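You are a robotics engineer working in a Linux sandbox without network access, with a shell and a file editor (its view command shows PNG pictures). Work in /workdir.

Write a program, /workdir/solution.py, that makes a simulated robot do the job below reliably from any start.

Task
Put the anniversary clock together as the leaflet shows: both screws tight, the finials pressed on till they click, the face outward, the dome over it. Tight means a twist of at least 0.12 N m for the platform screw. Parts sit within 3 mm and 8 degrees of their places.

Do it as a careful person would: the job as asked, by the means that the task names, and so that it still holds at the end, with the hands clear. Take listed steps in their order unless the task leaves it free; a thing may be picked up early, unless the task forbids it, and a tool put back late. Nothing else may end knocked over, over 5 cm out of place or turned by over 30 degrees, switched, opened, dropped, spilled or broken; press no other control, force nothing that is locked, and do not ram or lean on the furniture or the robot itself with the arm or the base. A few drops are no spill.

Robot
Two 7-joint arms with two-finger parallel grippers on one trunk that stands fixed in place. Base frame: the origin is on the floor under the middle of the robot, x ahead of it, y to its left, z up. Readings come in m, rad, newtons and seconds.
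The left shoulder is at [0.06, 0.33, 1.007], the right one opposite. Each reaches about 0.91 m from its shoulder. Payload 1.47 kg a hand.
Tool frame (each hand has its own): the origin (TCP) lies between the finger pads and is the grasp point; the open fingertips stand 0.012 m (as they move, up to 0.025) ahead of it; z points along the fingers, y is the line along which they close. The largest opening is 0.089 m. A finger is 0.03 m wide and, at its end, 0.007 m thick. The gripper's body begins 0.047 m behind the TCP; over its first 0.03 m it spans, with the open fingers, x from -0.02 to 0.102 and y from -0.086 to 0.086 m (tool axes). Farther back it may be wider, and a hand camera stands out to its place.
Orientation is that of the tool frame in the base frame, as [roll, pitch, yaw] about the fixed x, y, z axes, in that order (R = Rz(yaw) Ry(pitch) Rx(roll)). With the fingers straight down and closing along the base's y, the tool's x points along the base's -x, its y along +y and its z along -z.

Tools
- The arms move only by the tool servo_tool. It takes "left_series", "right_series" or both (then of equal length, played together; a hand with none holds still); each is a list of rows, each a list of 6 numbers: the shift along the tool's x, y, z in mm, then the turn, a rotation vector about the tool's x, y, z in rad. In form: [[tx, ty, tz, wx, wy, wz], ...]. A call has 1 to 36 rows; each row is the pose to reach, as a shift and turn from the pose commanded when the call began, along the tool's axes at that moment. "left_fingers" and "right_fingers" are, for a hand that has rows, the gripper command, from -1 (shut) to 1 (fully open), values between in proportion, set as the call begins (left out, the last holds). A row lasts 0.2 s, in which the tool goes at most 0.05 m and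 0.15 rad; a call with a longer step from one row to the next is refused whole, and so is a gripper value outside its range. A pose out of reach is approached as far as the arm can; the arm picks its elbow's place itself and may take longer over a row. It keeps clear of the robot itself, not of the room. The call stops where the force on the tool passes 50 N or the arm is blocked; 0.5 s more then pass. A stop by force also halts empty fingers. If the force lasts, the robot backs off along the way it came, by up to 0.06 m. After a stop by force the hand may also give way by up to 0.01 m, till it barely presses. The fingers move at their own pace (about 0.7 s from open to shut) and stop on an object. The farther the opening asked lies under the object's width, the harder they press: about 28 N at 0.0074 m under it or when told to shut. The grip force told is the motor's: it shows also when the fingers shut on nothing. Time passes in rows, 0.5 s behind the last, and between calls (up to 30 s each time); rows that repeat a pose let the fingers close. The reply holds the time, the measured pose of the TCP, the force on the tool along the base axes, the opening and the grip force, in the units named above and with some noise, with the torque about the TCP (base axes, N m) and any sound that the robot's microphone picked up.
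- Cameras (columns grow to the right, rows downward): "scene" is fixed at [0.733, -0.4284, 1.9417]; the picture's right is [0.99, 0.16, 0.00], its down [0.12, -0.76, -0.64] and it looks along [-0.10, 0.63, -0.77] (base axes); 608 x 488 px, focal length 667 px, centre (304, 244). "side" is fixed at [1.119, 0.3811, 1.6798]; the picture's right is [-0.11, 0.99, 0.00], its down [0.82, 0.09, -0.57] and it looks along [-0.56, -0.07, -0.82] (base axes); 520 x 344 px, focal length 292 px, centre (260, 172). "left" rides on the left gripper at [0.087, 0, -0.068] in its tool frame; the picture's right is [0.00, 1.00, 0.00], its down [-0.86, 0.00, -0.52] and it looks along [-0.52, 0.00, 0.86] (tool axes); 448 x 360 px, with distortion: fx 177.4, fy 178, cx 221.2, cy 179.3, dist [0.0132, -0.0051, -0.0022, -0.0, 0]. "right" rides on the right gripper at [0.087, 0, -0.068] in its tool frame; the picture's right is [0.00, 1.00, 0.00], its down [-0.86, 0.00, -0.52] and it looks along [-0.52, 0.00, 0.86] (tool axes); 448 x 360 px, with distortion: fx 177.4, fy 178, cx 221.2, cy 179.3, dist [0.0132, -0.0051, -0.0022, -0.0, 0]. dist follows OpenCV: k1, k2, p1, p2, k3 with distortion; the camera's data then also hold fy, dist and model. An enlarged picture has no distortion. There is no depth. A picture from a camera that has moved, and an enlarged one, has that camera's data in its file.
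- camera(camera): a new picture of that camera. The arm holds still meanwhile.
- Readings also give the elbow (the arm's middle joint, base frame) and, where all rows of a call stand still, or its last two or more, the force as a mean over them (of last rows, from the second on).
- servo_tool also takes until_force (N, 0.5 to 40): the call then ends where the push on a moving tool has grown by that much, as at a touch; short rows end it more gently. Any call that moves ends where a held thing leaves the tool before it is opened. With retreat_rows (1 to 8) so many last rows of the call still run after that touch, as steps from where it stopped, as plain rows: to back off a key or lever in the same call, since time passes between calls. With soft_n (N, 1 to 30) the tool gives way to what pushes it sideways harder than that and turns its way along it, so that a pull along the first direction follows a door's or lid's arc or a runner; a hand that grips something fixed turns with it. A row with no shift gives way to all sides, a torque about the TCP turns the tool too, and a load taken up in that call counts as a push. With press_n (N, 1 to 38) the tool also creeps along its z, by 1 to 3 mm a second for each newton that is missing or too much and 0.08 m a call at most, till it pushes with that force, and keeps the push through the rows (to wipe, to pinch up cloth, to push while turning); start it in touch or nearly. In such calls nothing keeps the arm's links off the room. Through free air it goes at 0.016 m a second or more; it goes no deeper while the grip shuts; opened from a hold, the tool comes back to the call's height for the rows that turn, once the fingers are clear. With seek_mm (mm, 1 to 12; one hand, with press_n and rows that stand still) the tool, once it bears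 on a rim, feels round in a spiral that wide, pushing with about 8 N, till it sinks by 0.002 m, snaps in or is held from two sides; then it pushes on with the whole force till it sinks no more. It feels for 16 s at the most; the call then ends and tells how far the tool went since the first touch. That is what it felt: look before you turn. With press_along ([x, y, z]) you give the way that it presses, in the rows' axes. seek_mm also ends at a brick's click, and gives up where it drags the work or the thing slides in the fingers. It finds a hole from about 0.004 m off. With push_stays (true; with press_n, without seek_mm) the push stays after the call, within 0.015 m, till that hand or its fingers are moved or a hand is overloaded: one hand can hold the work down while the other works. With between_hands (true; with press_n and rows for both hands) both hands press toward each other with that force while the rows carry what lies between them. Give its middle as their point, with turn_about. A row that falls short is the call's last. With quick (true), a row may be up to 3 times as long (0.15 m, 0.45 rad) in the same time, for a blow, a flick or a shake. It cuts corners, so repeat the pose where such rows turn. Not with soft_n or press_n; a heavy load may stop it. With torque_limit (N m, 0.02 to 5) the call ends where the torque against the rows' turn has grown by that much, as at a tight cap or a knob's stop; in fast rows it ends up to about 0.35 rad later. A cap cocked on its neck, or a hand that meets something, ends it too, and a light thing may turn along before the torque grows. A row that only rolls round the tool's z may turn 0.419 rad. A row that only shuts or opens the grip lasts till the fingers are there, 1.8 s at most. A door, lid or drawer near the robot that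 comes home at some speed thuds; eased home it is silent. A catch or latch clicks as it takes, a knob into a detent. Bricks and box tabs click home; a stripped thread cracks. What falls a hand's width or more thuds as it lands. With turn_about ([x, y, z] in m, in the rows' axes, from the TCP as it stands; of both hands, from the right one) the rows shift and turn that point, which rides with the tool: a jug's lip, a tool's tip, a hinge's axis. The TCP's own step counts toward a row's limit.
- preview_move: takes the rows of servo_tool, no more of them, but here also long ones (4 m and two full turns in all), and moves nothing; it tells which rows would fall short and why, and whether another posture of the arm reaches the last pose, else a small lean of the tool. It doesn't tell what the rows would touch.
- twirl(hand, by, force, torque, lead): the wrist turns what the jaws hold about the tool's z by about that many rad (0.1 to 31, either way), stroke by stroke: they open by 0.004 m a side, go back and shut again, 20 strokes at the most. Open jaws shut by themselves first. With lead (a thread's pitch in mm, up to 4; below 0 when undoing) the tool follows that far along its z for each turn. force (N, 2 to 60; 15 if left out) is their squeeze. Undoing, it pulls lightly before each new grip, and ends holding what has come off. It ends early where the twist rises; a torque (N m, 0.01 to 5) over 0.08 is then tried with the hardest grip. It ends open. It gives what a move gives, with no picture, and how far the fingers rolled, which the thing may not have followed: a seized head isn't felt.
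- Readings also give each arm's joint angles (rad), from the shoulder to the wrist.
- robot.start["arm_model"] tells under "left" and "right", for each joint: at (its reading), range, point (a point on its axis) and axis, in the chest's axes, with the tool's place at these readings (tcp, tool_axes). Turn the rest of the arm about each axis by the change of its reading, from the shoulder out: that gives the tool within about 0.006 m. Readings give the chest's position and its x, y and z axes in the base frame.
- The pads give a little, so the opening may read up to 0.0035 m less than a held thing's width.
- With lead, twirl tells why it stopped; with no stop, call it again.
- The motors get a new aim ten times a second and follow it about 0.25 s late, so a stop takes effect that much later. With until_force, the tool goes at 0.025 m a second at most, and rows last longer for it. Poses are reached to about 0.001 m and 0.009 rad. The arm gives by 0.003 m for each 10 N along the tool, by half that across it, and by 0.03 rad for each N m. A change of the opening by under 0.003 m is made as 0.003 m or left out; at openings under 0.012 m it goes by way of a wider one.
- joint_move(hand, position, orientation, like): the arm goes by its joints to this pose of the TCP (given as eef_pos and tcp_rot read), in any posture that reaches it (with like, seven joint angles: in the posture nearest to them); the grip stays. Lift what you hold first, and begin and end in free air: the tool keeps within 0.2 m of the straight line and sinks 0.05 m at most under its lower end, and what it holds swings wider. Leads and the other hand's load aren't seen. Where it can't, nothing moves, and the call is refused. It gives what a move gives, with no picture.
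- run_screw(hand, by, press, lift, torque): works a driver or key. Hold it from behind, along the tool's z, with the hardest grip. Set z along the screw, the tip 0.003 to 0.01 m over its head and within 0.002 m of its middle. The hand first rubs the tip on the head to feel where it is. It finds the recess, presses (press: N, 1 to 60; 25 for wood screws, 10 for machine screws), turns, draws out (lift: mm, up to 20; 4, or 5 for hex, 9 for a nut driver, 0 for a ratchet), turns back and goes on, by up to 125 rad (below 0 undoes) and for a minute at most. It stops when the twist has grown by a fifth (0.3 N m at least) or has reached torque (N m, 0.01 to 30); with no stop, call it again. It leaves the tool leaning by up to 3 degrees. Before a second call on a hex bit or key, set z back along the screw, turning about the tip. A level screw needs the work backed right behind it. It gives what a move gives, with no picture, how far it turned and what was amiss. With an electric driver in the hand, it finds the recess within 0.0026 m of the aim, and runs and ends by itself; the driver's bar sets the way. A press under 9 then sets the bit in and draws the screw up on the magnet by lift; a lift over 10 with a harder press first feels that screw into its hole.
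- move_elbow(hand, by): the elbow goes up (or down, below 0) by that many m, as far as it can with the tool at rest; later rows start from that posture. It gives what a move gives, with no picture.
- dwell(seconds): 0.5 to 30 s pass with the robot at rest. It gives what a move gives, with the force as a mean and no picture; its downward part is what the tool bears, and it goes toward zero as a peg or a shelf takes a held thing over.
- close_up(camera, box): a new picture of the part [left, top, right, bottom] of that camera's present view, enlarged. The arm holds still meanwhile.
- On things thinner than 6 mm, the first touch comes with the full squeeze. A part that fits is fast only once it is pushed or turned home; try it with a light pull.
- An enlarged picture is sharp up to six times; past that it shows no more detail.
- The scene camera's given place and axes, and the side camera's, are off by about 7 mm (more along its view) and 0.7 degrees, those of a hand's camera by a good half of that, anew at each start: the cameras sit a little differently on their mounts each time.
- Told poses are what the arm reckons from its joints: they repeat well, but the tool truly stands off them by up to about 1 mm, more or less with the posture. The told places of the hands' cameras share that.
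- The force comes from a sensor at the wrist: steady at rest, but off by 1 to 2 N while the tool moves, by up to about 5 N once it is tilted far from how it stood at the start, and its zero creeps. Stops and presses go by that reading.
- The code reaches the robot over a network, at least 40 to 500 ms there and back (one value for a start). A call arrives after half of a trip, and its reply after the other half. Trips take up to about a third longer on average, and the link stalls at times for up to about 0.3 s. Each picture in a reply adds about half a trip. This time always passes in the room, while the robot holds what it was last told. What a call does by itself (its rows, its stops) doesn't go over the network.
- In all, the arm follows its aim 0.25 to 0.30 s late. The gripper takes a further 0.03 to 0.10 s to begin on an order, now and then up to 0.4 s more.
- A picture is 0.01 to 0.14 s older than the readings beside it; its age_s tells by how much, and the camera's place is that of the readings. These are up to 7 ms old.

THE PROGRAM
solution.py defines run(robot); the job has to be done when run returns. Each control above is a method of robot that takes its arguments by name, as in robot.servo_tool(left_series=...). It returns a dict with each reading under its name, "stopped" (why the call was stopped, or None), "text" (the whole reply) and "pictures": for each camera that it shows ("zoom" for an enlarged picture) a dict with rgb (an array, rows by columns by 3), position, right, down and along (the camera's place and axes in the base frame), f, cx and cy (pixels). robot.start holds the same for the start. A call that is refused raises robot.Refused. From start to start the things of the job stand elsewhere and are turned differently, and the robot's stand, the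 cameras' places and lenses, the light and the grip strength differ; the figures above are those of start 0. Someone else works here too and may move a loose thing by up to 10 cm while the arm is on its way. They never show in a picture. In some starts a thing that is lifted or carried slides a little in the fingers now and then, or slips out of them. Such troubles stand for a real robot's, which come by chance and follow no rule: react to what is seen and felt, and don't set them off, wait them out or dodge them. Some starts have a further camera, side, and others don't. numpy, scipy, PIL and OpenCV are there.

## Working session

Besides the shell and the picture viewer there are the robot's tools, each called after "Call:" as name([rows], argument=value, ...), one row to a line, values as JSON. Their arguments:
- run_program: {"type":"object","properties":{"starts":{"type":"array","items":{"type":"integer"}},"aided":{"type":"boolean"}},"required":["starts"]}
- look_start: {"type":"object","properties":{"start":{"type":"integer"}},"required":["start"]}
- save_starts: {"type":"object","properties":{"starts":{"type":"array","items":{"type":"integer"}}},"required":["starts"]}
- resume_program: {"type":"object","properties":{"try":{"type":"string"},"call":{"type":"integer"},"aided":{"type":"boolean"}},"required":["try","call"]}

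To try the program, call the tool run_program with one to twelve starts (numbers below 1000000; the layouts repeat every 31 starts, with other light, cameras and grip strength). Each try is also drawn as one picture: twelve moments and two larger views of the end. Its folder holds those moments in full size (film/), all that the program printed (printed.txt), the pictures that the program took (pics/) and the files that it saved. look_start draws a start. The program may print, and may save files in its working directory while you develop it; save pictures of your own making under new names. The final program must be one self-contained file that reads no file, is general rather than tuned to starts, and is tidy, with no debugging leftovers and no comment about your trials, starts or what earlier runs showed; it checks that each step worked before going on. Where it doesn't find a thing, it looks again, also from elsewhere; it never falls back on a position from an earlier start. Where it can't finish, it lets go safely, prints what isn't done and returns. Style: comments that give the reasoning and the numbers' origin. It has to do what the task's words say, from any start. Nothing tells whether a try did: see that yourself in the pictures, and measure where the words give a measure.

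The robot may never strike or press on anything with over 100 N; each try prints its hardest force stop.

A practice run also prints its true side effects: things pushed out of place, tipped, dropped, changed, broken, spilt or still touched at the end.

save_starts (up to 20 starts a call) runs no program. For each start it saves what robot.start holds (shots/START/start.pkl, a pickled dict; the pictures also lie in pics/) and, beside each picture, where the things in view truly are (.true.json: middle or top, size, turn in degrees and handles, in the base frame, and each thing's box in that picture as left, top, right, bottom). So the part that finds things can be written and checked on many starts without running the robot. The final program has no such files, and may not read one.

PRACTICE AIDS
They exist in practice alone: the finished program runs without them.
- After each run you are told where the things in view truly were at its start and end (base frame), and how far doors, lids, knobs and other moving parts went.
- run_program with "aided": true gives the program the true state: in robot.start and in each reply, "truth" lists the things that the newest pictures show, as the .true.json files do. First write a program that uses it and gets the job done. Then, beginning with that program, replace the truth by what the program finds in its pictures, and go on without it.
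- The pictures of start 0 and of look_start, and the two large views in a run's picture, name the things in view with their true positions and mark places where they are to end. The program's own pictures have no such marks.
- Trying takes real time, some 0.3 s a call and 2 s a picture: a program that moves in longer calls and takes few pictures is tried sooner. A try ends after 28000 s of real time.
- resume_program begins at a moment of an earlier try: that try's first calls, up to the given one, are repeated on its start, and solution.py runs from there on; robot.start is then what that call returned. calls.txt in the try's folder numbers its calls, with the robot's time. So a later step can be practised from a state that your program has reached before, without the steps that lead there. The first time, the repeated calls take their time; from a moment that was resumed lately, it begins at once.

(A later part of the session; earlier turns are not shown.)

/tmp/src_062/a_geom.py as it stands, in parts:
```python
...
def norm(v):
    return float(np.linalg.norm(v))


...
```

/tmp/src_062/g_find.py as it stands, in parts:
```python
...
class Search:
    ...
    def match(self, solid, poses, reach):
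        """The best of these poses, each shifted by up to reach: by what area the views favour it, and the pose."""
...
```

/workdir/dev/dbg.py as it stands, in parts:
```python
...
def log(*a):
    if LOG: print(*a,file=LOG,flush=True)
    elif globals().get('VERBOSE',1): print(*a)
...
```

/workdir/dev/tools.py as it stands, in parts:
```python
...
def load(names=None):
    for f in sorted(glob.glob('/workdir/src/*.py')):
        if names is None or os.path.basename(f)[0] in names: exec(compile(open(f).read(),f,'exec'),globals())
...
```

```bash
cd /workdir; cat src/f_world.py
```

```text
# ---------------------------------------------------------------- kinds of part, and how each can be held

OPEN_BY = 6 * MM    # round a part that is to be picked up
LET_GO_BY = 4 * MM  # from one that is set down


def spins(n):
    return np.array([turn(z=2 * np.pi * k / n) for k in range(n)])


class Grip:
    """The tool's pose in a part's frame when the pads, this far apart, hold it at this point."""

    def __init__(self, solid, pose, point, width, cost, rough=False):
        self.solid, self.pose, self.point, self.width, self.cost = solid, pose, point, width, cost
        self.rough = rough    # the part may turn anyhow as the fingers close, and tip over as they open
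        self.let_go_by = 0.02 if rough else LET_GO_BY
        self.axial, self.camera_high = pose[2, 2] < -0.999, pose[2, 0] > -0.72


class Hold:
    """A place to pinch (mm): its height and x in the part, azimuths of the closing line, width between the pads.

    depths: how far the fingertips may pass that place, the best first; leans: the angles (degrees)
    that the fingers may make with the part's axis; offsets: how far the place may lie off the pads' middle.
    """

    axes = np.eye(4)

    def __init__(self, height, azimuths, width, depths, leans=range(0, 91, 15), cost=0.0, offsets=(0, 6, 10), x=0):
        self.point, self.azimuths, self.width, self.depths = np.array([x, 0, height]) * MM, azimuths, width, depths
        self.leans, self.cost, self.offsets = leans, cost, offsets

    def grips(self, solid):
        point, width = self.point, self.width * MM
        boxes = hand_boxes(width)
        for bearing, lean, offset, depth in itertools.product(
                self.azimuths, {s * a for a in self.leans for s in SIDES},
                {s * x for x in self.offsets for s in SIDES}, self.depths):
            pose = (shift(*point) @ self.axes @ turn(z=np.radians(bearing - 90)) @ turn(y=np.pi + np.radians(lean))
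                    @ shift(-offset * MM, 0, depth * MM - fingertip(width)))
            gaps = box_gaps(solid.cloud, pose, boxes, 1)
            if gaps[:3].min() > -0.4 * MM and gaps[3:].min() > 4 * MM:
                yield Grip(solid, pose, point, width, self.cost + abs(lean) / 90 + (offset / 16) ** 2
                           + 0.25 * self.depths.index(depth))


class EndHold(Hold):
    """By both ends: the only hold on a round part that lies crosswise so far away that the hand must lean out to it."""

    axes = frame([0, 0, 0], [1, 0, 0], [0, 1, 0])

    def __init__(self, length):
        super().__init__(length / 2, (90, 270), length, (4.5, 3.2), (0,), 1.5, (0, 8, 11.5))


def by_corner(height, azimuths, width, over, tilt, leans, cost, x=0):
    """Holds for a part that lies with its axis so tilted and the place so high over the ground.

    Leaning fingers reach that low only with their round corners.
    """
    above = over - FINGER_CORNER - np.clip(0.2 * over + 0.28, 0.7, 2)
    return [Hold(height, azimuths, width, (FINGER_CORNER + above * np.cos(slant),), (lean,), cost,
                 (FINGER_HALF - FINGER_CORNER - above * np.sin(slant),), x)
            for lean in leans for slant in [np.radians(abs(tilt - lean))]]


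class Kind:
    """symmetry: the turns that leave the part looking the same.

    rests: the ways it can lie on a flat top, the handiest first: each as the tilt of its axis and
    the azimuth, in its own frame, of the side that is then uppermost (degrees).
    """

    def __init__(self, name, solid, symmetry, rests, holds):
        self.name, self.solid, self.symmetry, self.holds = name, solid, symmetry, holds
        self.count = {"weight": 4, "pillar": 2, "screw": 2, "finial": 2}.get(name, 1)
        self.round, self.rests = len(symmetry) > 4, [self.resting(*rest) for rest in rests]

    def resting(self, tilt, side=0):
        """The pose in which it lies like that at height zero, with its middle over the origin."""
        T = turn(y=-np.radians(tilt)) @ turn(z=-np.radians(side))
        return shift(*-apply(T, self.solid.middle)[:2], -apply(T, self.solid.points)[:, 2].min()) @ T

    def nearest_rest(self, pose):
        """Number of the rest that a pose is most like."""
        ups = (pose @ self.symmetry)[:, 2, :3]
        return int(np.argmax([(ups @ rest[2, :3]).max() for rest in self.rests]))

    def grips(self):
        return [grip for hold in self.holds for grip in hold.grips(self.solid)]


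def with_ends_swapped(turns, height):
    return np.concatenate([turns, turns @ shift(z=height * MM) @ turn(y=np.pi)])


ROUND = spins(24)
KINDS = {kind.name: kind for kind in [
    Kind("base", BASE, spins(2), [(0,)], []),
    Kind("pendulum", PENDULUM, spins(4), [(0,), (23,), (109,)], [
        Hold(45, (0, 22.5, 45, 67.5), 12.9, (7,), range(0, 76, 15), offsets=(0, 8)),
        *by_corner(45, (0,), 12.9, 7, 109, (45, 50, 60, 68, 75, 90, 109), 0.3)]),
    Kind("weight", WEIGHT, with_ends_swapped(spins(48), 15.8), [(0,), (90,)], [
        Hold(7.9, (90,), 16, (5.5, 4), (0, 8, 15, 30, 45, 60, 75, 90), offsets=(0, 9, 11.5)), EndHold(15.8)]),
    Kind("pillar", PILLAR, with_ends_swapped(ROUND, PILLAR_HEIGHT), [(0,), (90,)], [
        Hold(PILLAR_HEIGHT - 2, (90,), 15.2, (16,), (0,), offsets=(0,)),
        Hold(38, (90,), 13.8, (5,), (60, 75, 90), 0.3, (0,)),
        *by_corner(38, (90,), 15.2, 7.9, 90, (30, 38, 45, 53), 0.3), EndHold(PILLAR_HEIGHT)]),
    Kind("platform", PLATFORM, spins(2), [(0,), (90, 90), (150, 90)], [
        Hold(2.1, (90,), 28, (6, 3, 1.3), (0, 10, 20, 30, 45), offsets=(0, 11)),
        *[hold for x in (0, 10, 22) for hold in by_corner(2.1, (90,), 28, 2.1, 0, (20, 30, 40, 50), 0.9 + x / 10, x)],
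        Hold(9, range(0, 180, 20), 3.6, (3.2,), (30, 45, 55), 6.0, (12.2,), 12)]),
    Kind("screw", SCREW, ROUND, [(0,), (46,), (180,)], [
        # By the flange, for the pads would climb over the head. They end 1.4 mm short of the fingertips.
        Hold(4.7, (90,), 12.3, (3.1,), (0,), offsets=(0, 6, 11.5)),
        Hold(4.7, (90,), 12.3, (3.5,), range(10, 91, 10), 1.5, (0, 11.5)),
        Hold(4.7, (90,), 12.3, (2.8,), (135, 150, 180), 1.5, (0, 11.5))]),
    Kind("movement", MOVEMENT, spins(1), [(0,), (90, 270), (90, 0), (90, 180), (101, 90)], [
        Hold(26, (90, 270), 22, (10, 5), range(0, 91, 15), offsets=(0, 8, 12.5)),
        Hold(30, (0, 180), 48, (6,), range(0, 91, 15), 0.6, (0, 8))]),
    Kind("finial", FINIAL, ROUND, [(0,), (90,)], [
        Hold(10, (90,), 11.7, (6.5, 4), range(0, 151, 15), offsets=(0, 7, 11.5)), EndHold(31)]),
    Kind("face", FACE, spins(1), [(90, 270), (90, 90)], [
        Hold(42, (0, 180), 49.6, (7, 4), (0, 15, 30, 45), offsets=(0, 9)),
        *by_corner(36, (0, 180), 49.6, 1.5, 90, (27, 35, 45, 60, 90), 0.5)]),
    Kind("screwdriver", SCREWDRIVER, ROUND, [(83,)], [
        Hold(76, (90,), 34.6, (6, 3.5, 1), (25, 35, 45, 55, 65, 75, 83), offsets=(0, 6))]),
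    Kind("dome", DOME, ROUND, [(0,)], [Hold(186, (90,), 22, (8, 5), range(0, 61, 15))])]}


# The screwdriver turns best held from behind, but lies too low to be taken so. One hand takes it by the neck,
# with its camera toward the tip, and leaves the other one the rest of the handle. A lean of 10 degrees adds reach.
BY_NECK = [g for g in Hold(44, (90,), 28.8, (6, 3), (75, 83, 90), offsets=(0,)).grips(SCREWDRIVER) if g.pose[2, 0] < 0]
FROM_BEHIND = list(Hold(80, (90,), 34.6, (13,), (0, 10), offsets=(0,)).grips(SCREWDRIVER))

# Nor can one hand turn over a screw that stands on its head. It takes the shank with the fingers' round corners,
# 0.8 mm short of the flange; that leaves room for the other hand's fingers, if they close crosswise to these.
BY_SHANK = list(Hold(0.1, (90,), 4.7, (FINGER_CORNER,), (125, 135, 145), offsets=(FINGER_HALF - FINGER_CORNER,)).grips(SCREW))
BY_FLANGE = list(Hold(4.7, (90,), 12.3, (2.8,), (0,), offsets=(0, 11)).grips(SCREW))


def rough_grips(thing, floor, places, yaws, leans):
    """Pinches of a part just as it lies, as deep as the floor allows; for when its holds are blocked."""
    points, own = apply(thing.pose, thing.solid.cloud), turn(z=azimuth(thing.pose[:3, 0]))
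    for place, yaw, lean, offset in itertools.product(places, yaws, {s * a for a in leans for s in SIDES},
                                                      {s * x for x in (0, 7, 10, 12) for s in SIDES}):
        T = shift(*apply(thing.pose, place)) @ own @ yaw @ turn(y=np.pi + lean) @ shift(x=offset * MM)
        x, y, _ = apply(inv(T), points).T
        y = y[np.abs(x) < FINGER_HALF * MM]
        width = round(np.ptp(y), 3)
        T = T @ shift(0, (y.min() + y.max()) / 2, -fingertip(width))
        depth = min((apply(T, hand_corners(hand_boxes(width)))[:, 2].min() - floor - 0.8 * MM) / np.cos(lean), 6 * MM)
        if depth > 0 and width < 0.07:
            yield Grip(thing.solid, inv(thing.pose) @ T @ shift(z=depth), place, width,
                       4 + abs(lean) + (offset / 16) ** 2 + 30 * width, rough=True)


class Thing:
    def __init__(self, solid, pose, kind=None, share=1.0):
        self.solid, self.pose, self.kind = solid, pose, kind
        self.share = share  # of its outline that was borne out when it was found; zero once its place is in doubt
        self.host = None    # what it is fitted on

    @property
    def middle(self):
        return apply(self.pose, self.solid.middle)

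    @property
    def placed(self):
        return self.solid, self.pose


def part(name, pose, share=1.0):
    return Thing(KINDS[name].solid, pose, KINDS[name], share)


# ---------------------------------------------------------------- what stands where, and the room left for a hand

class World:
    def __init__(self, table):
        self.table, self.boards, self.scenery, self.parts = table, [], [], []
        self.top = None     # outline of the table's top
        self.unseen = 0.0   # up to this height (base frame) there may be things not yet found
        self.snags = []     # (arm, tool pose) where something went wrong

    def doubt(self):
        """Till the next survey, ways lead over the top of the leaflet, which is the tallest thing."""
        self.unseen = self.table + LEAFLET.high[2] + 0.02

    @property
    def centre(self):
        """Midway between the boards, with x from the left one to the right one."""
        left, right = (b.pose[:3, 3] for b in self.boards)
        return frame((left + right) / 2, UP, right - left)

    @property
    def things(self):
        return self.boards + self.scenery + self.parts

    def misgivings(self, arm, tools):
        """A cost for poses that are like one with a snag (within 4 cm or 35 degrees), so that the next try differs."""
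        cost = np.zeros(len(tools))
        for T in (T for other, T in self.snags if other is arm):
            turned = np.arccos(np.minimum(np.abs((tools[:, :3, 1:3] * T[:3, 1:3]).sum(1)), 1)).sum(1)
            cost += 2 * np.maximum(1 - lengths((tools - T)[:, :2, 3]) / 0.04 - turned / 0.6, 0)
        return cost

    def ground(self, points):
        """Height of the table or board under each point."""
        points = np.asarray(points, float)
        z = np.full(points.shape[:-1], self.table)
        for b in self.boards:
            on = (np.abs(apply(inv(b.pose), points)[..., :2]) < b.solid.high[:2]).all(-1)
            z = np.where(on, self.table + BOARD_THICK, z)
        return z

    def floors(self, point):
        """The heights at which a part about this point may stand: a board's edge may be near, or a holder's flat top."""
        heights = set(self.ground(point + 0.008 * spins(8)[:, :3, 0]))
        for b in self.boards:
            place = apply(inv(b.pose), point)[:2]
            for piece in b.solid.pieces:
                low, high = piece.points.min(0), piece.points.max(0)
                if piece.stuff == WOOD and (high - low)[:2].min() > 0.015 and ((low[:2] < place) & (place < high[:2])).all():
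                    heights.add(b.pose[2, 3] + high[2])
        return heights

    def shift_with_load(self, thing, pose):
        """Give a thing a new pose, and take along what is fitted on it."""
        for other in self.parts:
            if other.host is thing:
                self.shift_with_load(other, pose @ inv(thing.pose) @ other.pose)
        thing.pose = pose

    def near(self, point, radius, but=()):
        """(solid, pose) of the things about a point, to be drawn with one that is being fitted."""
        return [t.placed for t in self.things if t not in but and norm(t.middle - point) < radius + t.solid.radius]

    def in_base(self, points):
        """How deep points lie in the base's foot, whose shining steps can pass for the edges of a part."""
        return max((-DISC.pieces[0].distance(apply(inv(t.pose), points)).min() for t in self.parts if t.solid is BASE), default=-1)

    def sunk(self, thing, pose):
        """How deep a part at this pose would stick in the ground or the base, or a small one in a holder."""
        points = apply(pose, thing.solid.points)
        depth = max((self.ground(points + 0.004 * spins(4)[:, None, :3, 0]).min(0) - points[:, 2]).max(), self.in_base(points))
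        for b in self.boards if thing.solid in (SCREW, WEIGHT) else ():
            depth = max(depth, *(-piece.distance(apply(inv(b.pose), points)).min() for piece in b.solid.pieces))
        return depth


class Room:
    """The world's obstacles as points: all of them near the fingers, one in 10 mm for the rest of the hand."""

    def __init__(self, world, but=(), extra=()):
        self.world, self.to_centre, self.half_width = world, inv(world.centre), 0.61
        clouds = [apply(T, solid.cloud) for solid, T in [t.placed for t in world.things if t not in but] + list(extra)]
        self.fine = np.vstack(clouds + [np.zeros((1, 3))])
        self.coarse = np.asfortranarray(thinned(self.fine, 0.01), np.float32)
        self.tree, self.coarse_tree = (cKDTree(points, balanced_tree=False) for points in (self.fine, self.coarse))

    def pierced(self, tools, boxes):
        """A quick test of many poses at once: whether something lies right within the hand."""
        probes = boxes.mean(1)[:, None] + np.diff(boxes, axis=1) * np.outer([-0.5, 0, 0.5], [0, 0, 1])
        radii = np.repeat(np.diff(boxes, axis=1).min((1, 2)) / 2, 3)
        probes[..., 2] = np.clip(probes[..., 2], boxes[:, :1, 2] + radii[::3, None], boxes[:, 1:, 2] - radii[::3, None])
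        probes = np.vstack([*probes, *probes * [1, -1, 1]])
        points = tools[:, None, :3, 3] + np.einsum("kij,pj->kpi", tools[:, :3, :3], probes)
        return (self.coarse_tree.query(points, distance_upper_bound=radii.max())[0] < np.tile(radii, 2)).any(1)

    def gap(self, T, boxes, corners, exact=True):
        """Room between the hand and the things, and between the fingers and the ground.

        Only the fingers may come really close: the rest of the hand is known less well.
        """
        gaps = box_gaps(self.coarse, T, boxes) - 5 * MM
        if exact and gaps[:3].min() < 8 * MM:
            low, high = boxes[:3, 0].min(0), boxes[:3, 1].max(0)
            close = self.tree.query_ball_point(apply(T, [0, 0, (low[2] + high[2]) / 2]), np.hypot(high[1], 0.039) + 8 * MM)
            gaps[:3] = np.minimum(box_gaps(self.fine[close], T, boxes[:3], 1) - [0, 0, 1.5 * MM], 8 * MM)
        points = apply(T, corners)
        height = points[:, 2] - self.world.ground(points) - np.where(corners[:, 2] < -0.04, 6 * MM, 0)
        return min(gaps.min(), self.wall_gap(T, corners) + 0.015 * (not exact)), height.min()

    def wall_gap(self, T, corners):
        """The table fills a recess 1.3 m wide; the forearm joins the wrist sideways, and needs more room."""
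        aside = np.abs(apply(self.to_centre @ T, corners)[:, 0]) + np.where(corners[:, 2] < -0.2, 0.07, 0)
        return self.half_width - aside.max()

    def load_gap(self, solid, T):
        """Room round the bounding box of a thing that is carried."""
        box, lowest = np.array([[solid.low, solid.high]]) - solid.middle, apply(T, solid.points)
        return min(box_gaps(self.coarse, T @ shift(*solid.middle), box)[0] - 3 * MM,
                   (lowest[:, 2] - self.world.ground(lowest)).min())

    def free(self, arm, T, opening):
        """Room for the hand, its load and the forearm on the way somewhere, with the fingers at any opening up to this."""
        boxes, corners = hand_shape(round(opening, 3), round(min(opening, arm.opening), 3))
        gap = min(self.gap(T, boxes, corners, exact=False))
        if arm.held:
            gap = min(gap, self.load_gap(arm.held[0].solid, T @ arm.held[1]))
        return min(gap, self.forearm_gap(arm, T))

    def forearm_gap(self, arm, T):
        """The wrist is about 0.13 m thick."""
        wrist = arm.wrist(T)
        forearm = wrist + np.outer([0, 0.12, 0.25, 0.5], arm.shoulder + 0.25 * UP - wrist)
        return self.coarse_tree.query(forearm, distance_upper_bound=0.1)[0].min() - 0.066

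    def elbow_gap(self, arm, elbow):
        return min(0.55 - abs(apply(self.to_centre, elbow)[0]), elbow[0] - arm.shoulder[0] + arm.rear)

    def suits(self, arm, T):
        """Whether the arm truly reaches a pose, with room for its elbow; strain is only a quick estimate."""
        joints = arm.posture(T)
        return joints is not None and self.elbow_gap(arm, arm.chain(joints)[1][3]) > -0.01


@functools.lru_cache(maxsize=256)
def hand_shape(opening, gap=None):
    boxes = hand_boxes(opening, gap)
    return boxes, hand_corners(boxes)


def route(arm, room, goal, opening, ample):
    """A short way to a pose that keeps this ample gap to everything; right at a tight end less will do.

    Rows never set the elbow right again, and can leave the wrist flipped over; so the hand only goes up and
    down by rows, and crosses by the joints into a posture of our choice.
    Returns the stations up, the postures across and the stations down; None if there is no way.
    """
    # A hand that starts far out to the side shows that there is room there.
    room.half_width -= min(room.wall_gap(arm.pose, hand_shape(round(opening, 3))[1]), 0)
    # Close to a joint's limit no posture may be found for the goal, though rows lead there from one a little higher.
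    above = next((joints for lift in (0, 0.03, 0.06) for joints in [arm.posture(raised(goal, lift))] if joints is not None), None)
    ends = (arm.pose, arm.reading("joint angles")), (goal, None if above is None else arm.solve(goal, above, [0] * 4))
    at_ends = [room.free(arm, T, opening) - 2 * MM for T, _ in ends]

    def lifted(T, height, back):
        out = T.copy()
        out[:3, 3] += back * unit((arm.shoulder - T[:3, 3]) * [1, 1, 0])
        out[2, 3] = max(out[2, 3], height)
        return out

    def follow(end, A, B, joints):
        for share in np.linspace(0, 1, int(norm(A[:3, 3] - B[:3, 3]) / 0.015 + 1.99))[1:]:
            T = A + (B - A) * share
            wanted = min(ample, at_ends[end] + 0.15 * norm((T - ends[end][0])[:2, 3]))
            if joints is not None:
                joints = arm.solve(T, joints) if room.free(arm, T, opening) > wanted else None
            if joints is None or not elbow_clear(joints):
                return None
            if (np.abs(joints) > np.maximum(np.abs(ends[end][1]), ELBOW_ASIDE) + 0.25)[[2, 4]].any():    # a roll runs away
                return None
        return joints

    def elbow_clear(joints):
        return room.elbow_gap(arm, arm.chain(joints)[1][3]) > min(room.elbow_gap(arm, arm.reading("elbow")), 0) - 0.02

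    @functools.cache
    def leg(end, height, back):
        """From an end up to that height: straight up while the arm reaches, then back toward the shoulder."""
        T, joints = ends[end]
        top = lifted(T, height, back)
        for share in (1, 0.6, 0.3, 0) if back else (1,):
            knee = lifted(T, T[2, 3] + share * (height - T[2, 3]), 0)
            reached = follow(end, knee, top, follow(end, T, knee, joints))
            if reached is not None:
                return [B for A, B in ((T, knee), (knee, top)) if not np.allclose(A, B)], reached
        return None

    def crossing(a, b, splits=2):
        """Postures that lead from a to b. The joints move evenly, so the tool sags on a long swing; that one is split."""
        A, B = arm.chain(a)[0], arm.chain(b)[0]
        n = int(norm(A[:3, 3] - B[:3, 3]) / 0.02 + np.abs(a - b).max() / 0.12) + 2
        for share in sorted(np.arange(1, n) / n, key=lambda share: abs(share - 0.5)):
            T = arm.chain(a + (b - a) * share)[0]
            # Well within what joint_move allows, so that it takes this plain way.
            if T[2, 3] < min(A[2, 3], B[2, 3]) - 0.03 or norm((T - A - (B - A) * share)[:3, 3]) > 0.12:
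                T = arm.chain((a + b) / 2)[0]
                T[:3, 3] = (A + B)[:3, 3] / 2
                for middle in (arm.solve(T, (a + b) / 2, [0] * 6), arm.posture(T), (a + b) / 2) if splits else ():
                    first = middle is not None and crossing(a, middle, splits - 1)
                    second = first and crossing(middle, b, splits - 1)
                    if second:
                        return first + second
                return None
            if not elbow_clear(a + (b - a) * share) or room.free(arm, T, opening) < ample or T[2, 3] < lowest:
                return None
        return [b]

    backs = 0, 0.04, 0.08, 0.14, 0.22
    for lowest in sorted({room.world.unseen, 0}, reverse=True):    # over all that may stand unseen, if the arm can
        low = max(min(T[2, 3] for T, _ in ends), lowest + 0.03)
        for _, height, back in sorted((rise + 1.2 * back, low + rise, back) for back in backs
                                      for rise in (0, 0.03, 0.06, 0.1, 0.14, 0.18, 0.23, 0.29, 0.36)):
            up, down = (next(filter(None, (leg(end, height, b) for b in backs if b >= back)), None) for end in (0, 1))
            postures = up and down and crossing(up[1], down[1])
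            if postures:
                return up[0], postures, down[0][::-1][1:] + [goal] * bool(down[0])
    return None


# ---------------------------------------------------------------- choosing a grip

def backed(T, way):
    """The tool's pose that much higher, as nearly as it can go without moving along its closing line."""
    return shift(*(way * unit(UP - T[:3, 1] * T[2, 1]))) @ T


def tightness(gap, ample, least):
    return np.inf if gap < least else 2.0 * max(1 - gap / ample, 0) ** 2


class Stances:
    """The ways for one arm to have a part at one of some poses, with each grip; coming and going straight up."""

    def __init__(self, arm, room, grips, poses, rise, spare, costs=0.0, surcharge=lambda k: 0.0):
        self.arm, self.room, self.grips, self.poses, self.rise, self.spare = arm, room, grips, poses, rise, spare
        self.surcharge = surcharge    # the part of a pose's cost that takes long to work out
        self.rough = np.zeros((len(grips), len(poses))) + costs    # a quick lower bound of each stance's cost
        for g, rough in enumerate(self.rough):
            tools = poses @ grips[g].pose
            lean, roll = np.arccos(np.clip(-tools[:, 2, 2], -1, 1)), np.arcsin(np.minimum(np.abs(tools[:, 2, 1]), 1))
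            lowest = (self.shape(g)[1] @ tools[:, 2, :3].T).min(0) + tools[:, 2, 3]
            rough += 0.3 * lean + 2 * roll + np.where((roll > 0.5) | (lowest < room.world.table + 0.4 * MM), np.inf, 0)
            possible = np.isfinite(rough)
            if possible.any():
                tools = tools[possible]
                rough[possible] += arm.strain(np.array([tools, shift(z=rise) @ tools])).max(0) + room.world.misgivings(arm, tools)
        self.bound, self.known = self.rough.min(1), {}

    def shape(self, g):
        return hand_shape(self.grips[g].width + self.spare, self.grips[g].width)

    def cost(self, g, k, limit=np.inf):
        grip, shape, pose = self.grips[g], self.shape(g), self.poses[k]
        tool = pose @ grip.pose
        gap, height = self.room.gap(tool, *shape)
        least = 0 if grip.rough else 0.5 * MM    # as a last resort, the fingers may brush a holder
        cost = (self.rough[g, k] + tightness(gap, 5 * MM, least) + tightness(height, 2 * MM, 0.4 * MM) / 2
                + tightness(self.room.forearm_gap(self.arm, tool), 0.02, 0.004))
        for up in np.arange(0.012, self.rise + 0.011, 0.012):
            if cost < limit:
                higher = self.room.gap(backed(tool, up), *shape)[0]
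                if higher < gap:
                    cost, gap = cost + tightness(higher, 5 * MM, least), higher
        if cost < limit and tool[2, 2] > -0.99 and self.spare and self.catches(grip, pose):
            return np.inf
        if cost < limit and tool[2, 2] > -0.95 and not self.room.suits(self.arm, raised(tool, self.rise)):
            return np.inf
        return cost + self.surcharge(k) if cost < limit else cost

    def catches(self, grip, pose):
        """Whether leaning fingers, open and on their way up, would catch on the part itself."""
        boxes = hand_shape(grip.width + self.spare)[0]
        gaps = [box_gaps(grip.solid.cloud, inv(pose) @ backed(pose @ grip.pose, up), boxes, 1).min()
                for up in (0, 0.008, 0.016, 0.028, 0.04)]
        return min(gaps) < min(gaps[0], 0.3 * MM) - 0.3 * MM

    def best(self, g):
        """Cost and number of the best pose for this grip."""
        if g not in self.known:
            self.known[g] = self.search(g)
        return self.known[g]

    def search(self, g):
        best, order = (np.inf, None), np.argsort(self.rough[g])[:min(100, np.isfinite(self.rough[g]).sum())]
        for k in order[~self.room.pierced(self.poses[order] @ self.grips[g].pose, self.shape(g)[0])]:
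            if self.rough[g, k] >= best[0]:
                break
            best = min(best, (self.cost(g, k, best[0]), k), key=lambda pair: pair[0])
        return best


class Strokes(Stances):
    """Stances all round a screw, 15 degrees apart; a stroke needs so many steps of them in a row, clockwise."""

    STEPS = 7

    def search(self, g):
        costs = [self.cost(g, k) if np.isfinite(rough) else np.inf for k, rough in enumerate(self.rough[g])]
        worst = np.max([np.roll(costs, step) for step in range(self.STEPS + 1)], axis=0)
        return worst.min(), int(worst.argmin())


class Plan:
    def __init__(self, cost=np.inf, thing=None, arm=None, grip=None, poses=(None,), spare=OPEN_BY, seat=None):
        self.cost, self.thing, self.arm, self.grip, self.spare = cost, thing, arm, grip, spare
        self.poses, self.taken, self.put = poses, poses[0], poses[-1]    # the part's pose at each end
        self.seat = seat    # None if it is only set down
        self.passes_to = None   # the other hand's plan, if that one gets the part from this one


def best_plan(thing, *ends, seat=None):
    """The cheapest grip that suits these ends of a carry."""
    plan, grips = Plan(), ends[0].grips
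    bounds = np.array([g.cost for g in grips]) + sum(end.bound for end in ends)
    for g in np.argsort(bounds):
        cost, poses = bounds[g], []
        for end in ends:
            if cost < plan.cost:
                more, k = end.best(g)
                cost += more - end.bound[g]
                poses.append(None if k is None else end.poses[k])
        if cost < plan.cost:
            plan = Plan(cost, thing, ends[0].arm, grips[g], poses, ends[0].spare, seat)
    return plan


def cheapest(plans):
    return min(plans, key=lambda plan: plan.cost, default=Plan())
```

View /workdir/runs/061_start37/film/11_2476s.png

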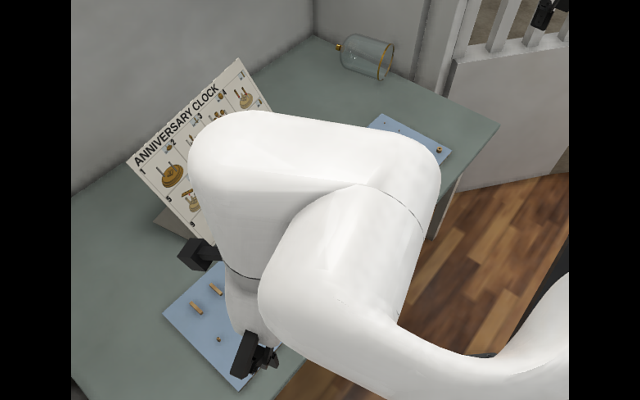

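```bash
cd /workdir; cat dev/off.py; cat dev/t13.py; ls runs/061_start37/n13*; sed -n 621,646p runs/061_start37/log.txt | cut -c1-150 | grep -v "^      "
```

```text
OFFLINE=1
exec(open('/workdir/dev/tools.py').read()); load(); exec(open('/workdir/dev/dbg.py').read().replace('def overlay','def overlay2').replace('overlay(v','overlay2(v'))
class FakeRobot:
    """goes wherever it is told; no contacts"""
    Refused=RuntimeError
    def __init__(s,start=1,reply=None):
        s.start=pk('/workdir/shots/%d/start.pkl'%start); s.start.update(reply or {}); s.n=0; s.r={k:v for k,v in s.start.items() if k!='pictures'}; s.r['stopped']=None; s.rows=0
    def pose(s,h):
        T=shift(*s.r[h+'_eef_pos']); T[:3,:3]=Rotation.from_euler('xyz',s.r[h+'_tcp_rot']).as_matrix(); return T
    def servo_tool(s,**a):
        s.n+=1; s.r=dict(s.r)
        for h in HANDS:
            if h+'_series' in a:
                rows=np.array(a[h+'_series']); assert 1<=len(rows)<=36; s.rows+=len(rows); P=[np.eye(4)]+[from_row(r*[MM,MM,MM,1,1,1]) for r in rows]
                for A,B in zip(P,P[1:]): d=to_row(inv(A)@B); assert norm(d[:3])<.05 and norm(d[3:])<.15,d
                T=s.pose(h)@P[-1]; s.r[h+'_eef_pos']=T[:3,3]; s.r[h+'_tcp_rot']=Rotation.from_matrix(T[:3,:3]).as_euler('xyz')
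                arm=s.arms[HANDS.index(h)]; q=np.array(s.r[h+'_joint angles']); T0=T@inv(P[-1])
                for X in P[1:]:
                    q=arm.solve(T0@X,q); assert q is not None,'row out of reach'
                s.r[h+'_joint angles']=q; s.r[h+'_elbow']=arm.chain(q)[1][3]
                if h+'_fingers' in a: s.r[h+'_gripper_width']=.0445*(1+a[h+'_fingers'])
        return s.r
    def joint_move(s,hand,position,orientation,like):
        s.n+=1; s.r=dict(s.r); s.r.update({hand+'_eef_pos':position,hand+'_tcp_rot':orientation,hand+'_joint angles':like,hand+'_elbow':s.arms[HANDS.index(hand)].chain(np.array(like))[1][3]}); return s.r
def offline(f=None,start=1,cls=None):
    s=None
    if f: s=pk(glob.glob(f)[0]) if isinstance(f,str) else f; s=s.get('world',s)
    j=(cls or Dev)(FakeRobot(start,s and s['reply']))
    j.robot.arms=j.arms
    if s: j.restore(s); j.restored=False
    return j
def saved_view(j,f):
    d=pk(f); v=loadview(f,j.arms[HANDS.index(d['arm'])].eye); v.hidden_by=[(fingers(d['w']),v.tool)]; return v
# offline: fallen parts.  t13.py kind rest n seed
__name__='x'
exec(open('/workdir/dev/t8.py').read())
import io,contextlib
STATES=[0,1,2,5,6,8,9,11,12,13,15,16]
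def scene(kind,rest,seed):
    rng=np.random.default_rng(seed); s=STATES[seed%len(STATES)]
    j=offline('/workdir/dev/states/%d.pkl'%s,s,P); with_truth_rest(j,s); K=KINDS[kind]
    if kind=='screwdriver': stop=10
    else: stop=[i for i,q in enumerate(j.seats) if q.kind is K][-1]
    for q in j.seats[:stop]:
        L=j.loose(q.kind); th=L[0] if L else part(q.kind.name,np.eye(4))
        if not L: j.world.parts.append(th)
        th.pose=j.goal(q)@(turn(z=np.pi) if q.kind.name=='movement' and -j.goal(q)[:3,1]@unit(j.goal(q)[:3,3]-j.arms[0].shoulder)>.6 else np.eye(4)); th.host=j.host(q); q.thing=th; q.snug=True; q.tight=kind!='screwdriver'
    j.seats=j.seats[:stop+(kind!='screwdriver')]
    L=j.loose(K); th=L[0] if L else part(kind,j.world.boards[0].pose)
    if not L: j.world.parts.append(th)
    if kind=='screwdriver': j.cradle=inv(j.world.boards[1].pose)@th.pose
    a,b=th.middle,j.base.middle; tree=cKDTree(Room(j.world,[th]).fine[:,:2]); rim=ConvexHull(j.world.top).equations
    while 1:
        p=a+(b-a)*rng.uniform(0,.9)+rng.normal(0,.04,3); p[2]=j.world.ground(p)
        T=shift(*p)@turn(z=rng.uniform(0,7))@K.rests[rest]; pts=apply(T,K.solid.cloud)
        if tree.query(pts[:,:2])[0].min()>.002 and np.ptp(j.world.ground(pts))==0 and (pts[:,:2]@rim[:,:2].T+rim[:,2]).max()<-.005: break
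    th.pose=T; return j,s,th
if 'NOMAIN' not in globals():
  kind=sys.argv[1]
  for rest in map(int,sys.argv[2].split(',')):
    for seed in range(int(sys.argv[4]) if len(sys.argv)>4 else 0,int(sys.argv[3])):
        j,s,th=scene(kind,rest,seed); t0=time.time(); print(kind,rest,seed,'s%d'%s,(th.middle[:2]*1000).round(),end=':'); sim(j); print('  %.0fs'%(time.time()-t0),flush=True)
runs/061_start37/n1378_pan0.jpg
runs/061_start37/n1378_pan0.pkl
runs/061_start37/n1378_pan1.jpg
runs/061_start37/n1378_pan1.pkl
runs/061_start37/n1378_pan10.jpg
runs/061_start37/n1378_pan10.pkl
runs/061_start37/n1378_pan11.jpg
runs/061_start37/n1378_pan11.pkl
runs/061_start37/n1378_pan2.jpg
runs/061_start37/n1378_pan2.pkl
runs/061_start37/n1378_pan3.jpg
runs/061_start37/n1378_pan3.pkl
runs/061_start37/n1378_pan4.jpg
runs/061_start37/n1378_pan4.pkl
runs/061_start37/n1378_pan5.jpg
runs/061_start37/n1378_pan5.pkl
runs/061_start37/n1378_pan6.jpg
runs/061_start37/n1378_pan6.pkl
runs/061_start37/n1378_pan7.jpg
runs/061_start37/n1378_pan7.pkl
runs/061_start37/n1378_pan8.jpg
runs/061_start37/n1378_pan8.pkl
runs/061_start37/n1378_pan9.jpg
runs/061_start37/n1378_pan9.pkl
#1207 t=1732 grip dome 0.022 0.022 [ 0.19  0.13  0.08  0.22 -1.44  0.71]
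   #1210 jm right dt 1.3 dq 0.62 dp 0.54 miss 0.42 276.0 [ 0.6  0.6  0.   0.9  0.   1.1 -0.1] stopped (right hand): the held thing left the tool; the 
TROUBLE the dome slipped out of the right hand ['work', 'bring', 'insert', 'travel', 'cross_over', 'swing_to', 'use']
#1210 t=1736 step fit the dome (1 to go)
   #1211 jm right dt 1.7 dq 0.49 dp 0.17 miss 0.01 0.1 [-0.   0.2  0.1  1.6  0.2  1.1  0.6]  
   #1225 jm right dt 5.1 dq 1.60 dp 0.15 miss 0.05 0.4 [ 0.5  0.2 -0.1  1.6 -0.2  1.1 -1. ]  
   #1239 jm right dt 4.7 dq 0.98 dp 0.32 miss 0.02 0.4 [-0.1 -0.2 -0.   1.5  0.   1.8 -0. ]  
   #1241 jm left dt 1.6 dq 0.62 dp 0.38 miss 0.02 0.9 [0.1 0.3 0.1 1.4 0.2 1.2 0.6]  
   #1255 jm left dt 5.2 dq 1.64 dp 0.15 miss 0.06 0.3 [ 0.6  0.3 -0.1  1.5 -0.2  1.2 -1. ]  
   #1269 jm left dt 5.0 dq 0.77 dp 0.24 miss 0.01 1.3 [ 0.3  0.5 -0.1  1.2 -0.2  1.4 -0.2]  
   #1283 jm left dt 4.1 dq 0.67 dp 0.20 miss 0.02 0.6 [-0.4  0.5  0.1  1.2  0.2  1.4  0.2]  
#1296 t=1771 survey table 0.7395 
   #1297 jm left dt 8.9 dq 2.12 dp 0.13 miss 0.01 0.8 [-0.1 -0.1 -0.   2.   0.   1.   2.3]  
   #1311 jm left dt 7.5 dq 3.70 dp 0.15 miss 0.05 0.3 [ 0.3  0.3 -0.1  1.4 -0.3  1.3 -1.4]  
   #1325 jm left dt 7.3 dq 3.55 dp 0.06 miss 0.15 0.4 [0.1 0.1 0.1 1.7 0.2 1.1 2.2]  
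   #1339 jm left dt 7.9 dq 4.01 dp 0.25 miss 0.01 0.4 [ 0.7 -0.3  0.1  2.2 -0.5  1.  -1.8]  
   #1353 jm left dt 5.4 dq 1.82 dp 0.43 miss 0.01 0.8 [-0.3 -0.2 -0.   1.5  0.   1.8  0. ]  
   #1355 jm right dt 3.3 dq 2.18 dp 0.23 miss 0.08 0.3 [-0.   0.   0.   1.8  0.2  1.1  2.2]  
   #1369 jm right dt 6.0 dq 2.42 dp 0.19 miss 0.03 0.5 [ 0.5  0.5 -0.1  1.1 -0.2  1.4 -0.2]  
#1378 t=1824 survey table 0.7395 
TROUBLE the base, the dome or the leaflet is nowhere to be seen ['work', 'survey', 'survey']
#1378 t=1824 step fit the dome (1 to go)
```

```bash
cd /workdir; cat src/e_arm.py | sed -n 1,229p
```

```text
# ---------------------------------------------------------------- the arms

UPPER_ARM, FOREARM = 0.298, 0.351
ARM_SPAN = 0.636    # shoulder to wrist with the elbow nearly straight (0.649 at the very most)
STRAIGHT_ELBOW = 0.58   # the fourth joint's angle 3 mm short of that
WRIST_LIMIT = 2.85  # the last joint stops a little short of half a turn to each side
WRIST_BACK = -0.85  # bent farther back than this, joint_move may take another posture, with the elbow swung out low
ELBOW_ASIDE = 0.9   # the third joint's angle up to which the elbow stays well above the table
STICK = 0.3 * MM    # scatter of the tool round its commanded place, as the joints stick


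class Trouble(Exception):
    """A step did not work; the caller looks again and tries anew."""


class Stuck(Trouble):
    """The arm or the fingers did not get where they were to go."""


class NoWay(Stuck):
    """The arm did not set out, so nothing was touched."""


def cross(a, b):
    return np.stack([a[..., 1] * b[..., 2] - a[..., 2] * b[..., 1], a[..., 2] * b[..., 0] - a[..., 0] * b[..., 2],
                     a[..., 0] * b[..., 1] - a[..., 1] * b[..., 0]], -1)


def lengths(v):
    return np.sqrt((v * v).sum(-1))


def between(A, B, step):
    """Poses along the straight way from A to B, at most that far and 0.13 rad apart."""
    row = to_row(inv(A) @ B)
    n = int(max(norm(row[:3]) / step, norm(row[3:]) / 0.13)) + 1
    return [A @ from_row(row * k / n) for k in range(1, n + 1)]


class Arm:
    def __init__(self, link, name):
        self.link, self.name, self.eye = link, name, Eye()
        self.shoulder = np.array(link.reply["chest position"]) + [0.06, 0.33 if name == "left" else -0.33, 0]
        self.held = None    # (thing, its pose in the tool frame)
        self.plan = None    # by which it was taken
        self.gripped = None     # its pose when it was taken or had last slid; each look starts from there anew
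        self.width = 0.0    # as read when it was taken
        self.rest = None    # where it waits while the other one works
        self.rear = 0.035   # how far the elbow may go behind the shoulder
        self.aim, self.doubt = self.pose, STICK ** 2
        self.model = {key: np.array(value, float) for key, value in link.robot.start["arm_model"][name].items()}
        self.chest = shift(*link.reply["chest position"])

    def reading(self, key):
        return np.array(self.link.reply[f"{self.name}_{key}"], float)

    @property
    def pose(self):
        T = shift(*self.reading("eef_pos"))
        T[:3, :3] = Rotation.from_euler("xyz", self.reading("tcp_rot")).as_matrix()
        return T

    @property
    def opening(self):
        return float(np.clip(self.reading("gripper_width"), 0, FULL_OPENING))

    # The wrist's last two axes cross 247 mm behind the TCP, and the forearm ends 76 mm aside from there.
    def wrist(self, T):
        z = T[..., :3, 2]
        hub = T[..., :3, 3] - 0.247 * z
        aside = hub - self.shoulder
        aside = aside - z * (aside * z).sum(-1, keepdims=True)
        return hub - 0.076 * aside / np.maximum(lengths(aside), 1e-6)[..., None]

    def neutral_x(self, position, z):
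        """Where the tool's x points with the last joint at zero: away from the shoulder, swung along with z."""
        out = (position - 0.247 * z - self.shoulder) * [1, 1, 0]
        out = out / lengths(out)[..., None]
        return out - (z - UP) * ((out * z).sum(-1) / np.maximum(1 - z[..., 2], 1e-6))[..., None]

    def twist(self, T):
        z, x = T[..., :3, 2], T[..., :3, 0]
        u = self.neutral_x(T[..., :3, 3], z)
        return np.arctan2((cross(u, x) * z).sum(-1), (u * x).sum(-1))

    def strain(self, T, slack=0):
        """How awkward each pose is for this arm; infinite where it can't be taken.

        Plans keep off the limits; slack (up to 1) gives that margin back, for poses that came out a little off.
        """
        wrist, twist = self.wrist(T), np.abs(self.twist(T))
        span, out = lengths(wrist - self.shoulder), lengths((wrist - self.shoulder)[..., :2])
        inward = -(T[..., :2, 2] * (wrist - self.shoulder)[..., :2]).sum(-1) / out
        # The room behind the robot is out of sight and may be tight, so the elbow stays over the robot's own stand.
        bend = np.arccos(np.clip((UPPER_ARM ** 2 + span ** 2 - FOREARM ** 2) / (2 * UPPER_ARM * span), -1, 1))
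        back = -UPPER_ARM * np.cos(np.arctan2((wrist - self.shoulder)[..., 2], out) + bend)
        possible = ((span < ARM_SPAN + 0.008 * slack) & (out > 0.19 - 0.02 * slack) & (twist < WRIST_LIMIT + 0.1 * slack)
                    & (inward < 0.8 + 0.1 * slack) & (T[..., 2, 2] < 0.1 + 0.1 * slack) & (back < self.rear + 0.03 * slack))
        return np.where(possible, np.maximum(span - 0.6, 0) * 12 + 0.08 * twist + np.maximum(twist - 2.3, 0)
                        + np.maximum(0.26 - out, 0) * 10 + np.maximum(inward, 0), np.inf)

    def posed(self, position, z, twist):
        position, z = np.asarray(position, float), unit(z)
        return frame(position, z, self.neutral_x(position, z)) @ turn(z=twist)

    def chain(self, joints):
        """The tool's pose at these joint angles, and a point and the direction of each joint's axis."""
        T, points, axes = self.chest, [], []
        for point, axis, angle_from_model in zip(self.model["point"], self.model["axis"], joints - self.model["at"]):
            points.append(apply(T, point))
            axes.append(T[:3, :3] @ axis)
            T = T @ shift(*point) @ turn(*unit(axis) * angle_from_model) @ shift(*-point)
        x, _, z = self.model["tool_axes"]
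        return T @ frame(self.model["tcp"], z, x), np.array(points), np.array(axes)

    def solve(self, T, joints, pulls=(0, 0, 0)):
        """The least change of the joints that gives a pose, which is how rows are followed; None if it is out of reach.

        Each pull is a step that also draws the elbow up, the forearm's roll to zero and all joints off their limits.
        """
        low, high = self.model["range"].T
        low = np.where(np.arange(7) == 3, STRAIGHT_ELBOW, low)
        margin = np.minimum(np.minimum(joints - low, high - joints) - 0.02, 0.1 if any(pulls) else 0.03)
        for pull in pulls:
            tool, points, axes = self.chain(joints)
            error = np.r_[T[:3, 3] - tool[:3, 3], 0.3 * to_row(T @ inv(tool))[3:]]
            J = np.vstack([cross(axes, tool[:3, 3] - points).T, 0.3 * axes.T])
            wish = 3 * (np.clip(joints, low + 0.3, high - 0.3) - joints) - joints * [0, 0, 0.3, 0, 0.5, 0, 0]
            wish[:3] += 9 * cross(axes[:3], points[3] - points[:3])[:, 2]
            wish *= pull
            step = wish + J.T @ np.linalg.solve(J @ J.T + 1e-4 * np.eye(6), error - J @ wish)
            joints = joints + step / max(norm(step) / 0.4, 1)
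        return joints if norm(error) < 3 * MM and (np.minimum(joints - low, high - joints) > margin).all() else None

    def posture(self, T):
        """The handiest joint angles for a pose, or None."""
        out = self.wrist(T) - self.shoulder
        lean = np.arctan2(T[:3, 2] @ unit(out * [1, 1, 0]), -T[2, 2])
        mirror = self.model["axis"][0, 2]
        guess = np.array([mirror * azimuth(out), 0.5, 0, 1.8, 0, 0.8 - lean, mirror * self.twist(T)])
        guesses = [guess]
        if T[2, 2] > -0.1:    # a level hand that points sideways needs the forearm rolled a quarter turn
            guesses += [np.r_[guess[:4], 1.4 * s, 1.5, last] for s in SIDES for last in (-1.5, 1.5)]
        for guess in guesses:
            joints = self.solve(T, guess, [0.55] * 26 + [0.2] * 2 + [0] * 3)
            if joints is not None and joints[5] > WRIST_BACK and abs(joints[2]) < ELBOW_ASIDE:
                return joints
        return None

    def swing_to(self, joints):
        T = self.chain(joints)[0]
        with warnings.catch_warnings():    # at a pitch of 90 degrees any of the equal sets of angles will do
            warnings.simplefilter("ignore")
            angles = Rotation.from_matrix(T[:3, :3]).as_euler("xyz").tolist()
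        try:
            why = self.use("joint_move", hand=self.name, position=T[:3, 3].tolist(), orientation=angles, like=joints.tolist())
        except NoWay:    # rows lead the hand the same way, if not into the same posture
            why = self.go(*[self.chain(between_them)[0] for between_them in np.linspace(self.reading("joint angles"), joints, 9)[1:]])
        if why:
            raise Stuck(f"the {self.name} arm stopped: {why}")

    def play(self, poses, opening=None, **options):
        """Go through the poses. Returns why the arm stopped short, or None.

        Rows count from the commanded pose, which isn't told. The tool scatters round it, so it is carried
        on from call to call and drawn toward each reading: the more, the longer the way that led there.
        """
        poses = list(poses)
        if opening is not None:
            options[f"{self.name}_fingers"] = float(np.clip(2 * opening / FULL_OPENING - 1, -1, 1))
        while poses:
            here, doubt, rows = inv(self.aim), self.doubt, []
            while poses and len(rows) < 36:
                row = to_row(here @ poses[0])
                rows.append([float(v) for v in row * [1000, 1000, 1000, 1, 1, 1]])
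                last = poses.pop(0)
            why = self.use("servo_tool", **{f"{self.name}_series": rows}, **options)
            if why:
                return why
            off = to_row(inv(last) @ self.pose)
            if "press_n" not in options and norm(off[:3]) < 3 * MM:
                doubt += (0.003 * norm((here @ last)[:3, 3])) ** 2 + 1e-8
                trust = doubt / (doubt + STICK ** 2)
                self.aim, self.doubt = last @ from_row(off * np.repeat([trust, 0.35], 3)), (1 - trust) * doubt
        return None

    def use(self, tool, **arguments):
        why = self.link.call(tool, **arguments)
        self.aim, self.doubt = self.pose, STICK ** 2
        if self.held and "left the tool" in (why or ""):
            thing, self.held = self.held[0], None
            raise Trouble(f"the {thing.kind.name} slipped out of the {self.name} hand")
        return why

    def go(self, *stations, opening=None, step=0.04, **options):
        poses = [self.aim]
        for T in stations:
            poses += between(poses[-1], T, step)
        return self.play(poses[1:] + poses[-1:], opening, **options)

    def nudge(self, way):
        """Shift the commanded pose, however far a push holds the tool off it."""
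        row = [float(v) for v in way @ self.pose[:3, :3] / MM] + [0, 0, 0]
        self.use("servo_tool", **{f"{self.name}_series": [row, row]})

    def grip(self, opening):
        self.play([self.aim], opening)


class Link:
    """The robot, and the newest readings that it gave."""

    def __init__(self, robot):
        self.robot, self.reply, self.sounds = robot, robot.start, ""

    def call(self, tool, **arguments):
        """Run a tool that moves; returns why it ended early, or None."""
        try:
            self.reply = getattr(self.robot, tool)(**arguments)
        except self.robot.Refused as refusal:
            raise NoWay(f"{tool} was refused: {refusal}")
        self.sounds += str(self.reply.get("heard", ""))
        return self.reply["stopped"] or next((key for key in self.reply if "out of reach" in key), None)

    @property
    def clicked(self):
        return "snap" in self.sounds or "click" in self.sounds
```

```bash
cd /workdir; cat > /tmp/s1.py <<'E'
import glob,re,pickle,numpy as np
np.set_printoptions(precision=0,suppress=True,linewidth=200)
for r in sorted(glob.glob('/workdir/runs/0[456]*_start*')):
    try: L=open(r+'/log.txt').read().split('\n'); Q={q[0]:q for q in pickle.load(open(r+'/q.pkl','rb'))}
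    except Exception: continue
    for i,l in enumerate(L):
        m=re.match(r'TROUBLE the (\w+) slipped out',l)
        if not m: continue
        n=[int(x.group(1)) for x in map(lambda s:re.match(r' *#(\d+)',s),L[max(i-3,0):i]) if x][-1]
        if n not in Q: continue
        q=Q[n]; a,b=np.array(q[4][0]),np.array(q[5][0]); kind=m.group(1)
        found=[]; k=i
        while k<len(L) and ' survey table' not in L[k]: k+=1
        for s in L[k+1:k+22]:
            if not s.startswith('      '): break
            x=re.match(r' +(\w+) \[(.*?)\] t(\d+)',s)
            if x and x.group(1)==kind: found.append((np.array(x.group(2).split(),float),x.group(3)))
        before=[]; k=i
        while k>0 and ' survey table' not in L[k]: k-=1
        for s in L[k+1:k+22]:
            x=re.match(r' +(\w+) \[(.*?)\] t(\d+)',s)
            if x and x.group(1)==kind: before.append(np.array(x.group(2).split(),float))
        new=[(p,t) for p,t in found if all(np.linalg.norm(p-o)>8 for o in before)]
        print(r[14:].replace('start',''),kind,q[2][:5],'h%.0f'%(b[2]*1000-740),'went %.0f'%(1000*np.linalg.norm((b-a)[:2])),'at',b[:2]*1000,'->',[('%.0f'%np.linalg.norm(p[:2]-b[:2]*1000),t) for p,t in new])
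E
python /tmp/s1.py
```

```text
054_3 weight joint h137 went 435 at [643.  87.] -> [('79', '90')]
054_3 weight joint h62 went 90 at [695. 160.] -> [('113', '90')]
054_6 finial servo h68 went 1 at [596. -27.] -> [('43', '91')]
055_2 screw joint h259 went 0 at [560. -29.] -> []
057_1 pillar joint h193 went 406 at [618.  76.] -> [('152', '90')]
057_1 pillar joint h64 went 3 at [666. 438.] -> [('15', '90')]
057_12 platform joint h113 went 178 at [777. 277.] -> [('79', '151')]
057_2 pendulum joint h208 went 66 at [745. 200.] -> [('100', '111')]
057_2 pendulum servo h72 went 0 at [634.   6.] -> []
057_3 weight servo h75 went 0 at [616. 450.] -> []
058_1 weight servo h76 went 40 at [591. 368.] -> [('28', '2')]
058_1 finial servo h75 went 1 at [ 663. -133.] -> [('306', '91'), ('3', '91')]
058_2 dome servo h251 went 0 at [ 778. -239.] -> [('20', '0')]
058_3 pendulum servo h105 went 1 at [720. 316.] -> []
058_3 weight servo h77 went 40 at [594. 503.] -> [('19', '1')]
058_5 finial joint h76 went 95 at [ 694. -203.] -> []
059_36 weight joint h138 went 275 at [670. 253.] -> []
059_9 weight servo h76 went 0 at [632. 498.] -> []
060_13 weight servo h78 went 1 at [154. 643.] -> []
060_13 weight servo h136 went 0 at [262. 626.] -> []
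060_13 pillar joint h182 went 271 at [409. 556.] -> [('43', '91')]
060_14 finial joint h61 went 233 at [632. -79.] -> [('38', '90')]
060_15 screwdriver servo h84 went 0 at [ 620. -141.] -> []
060_18 weight joint h81 went 29 at [270. 554.] -> [('20', '1')]
061_13 weight servo h82 went 0 at [153. 644.] -> []
061_13 screw servo h136 went 0 at [376. 428.] -> []
061_13 finial joint h127 went 92 at [614. 319.] -> [('44', '90')]
061_32 pillar joint h186 went 361 at [628.  61.] -> [('221', '90')]
061_37 dome joint h342 went 267 at [ 785. -178.] -> []
061_50 weight joint h130 went 411 at [671. 141.] -> [('73', '90')]
061_50 movement joint h91 went 210 at [728. -54.] -> [('5', '89')]
062_39 movement joint h170 went 128 at [641. 104.] -> []
```

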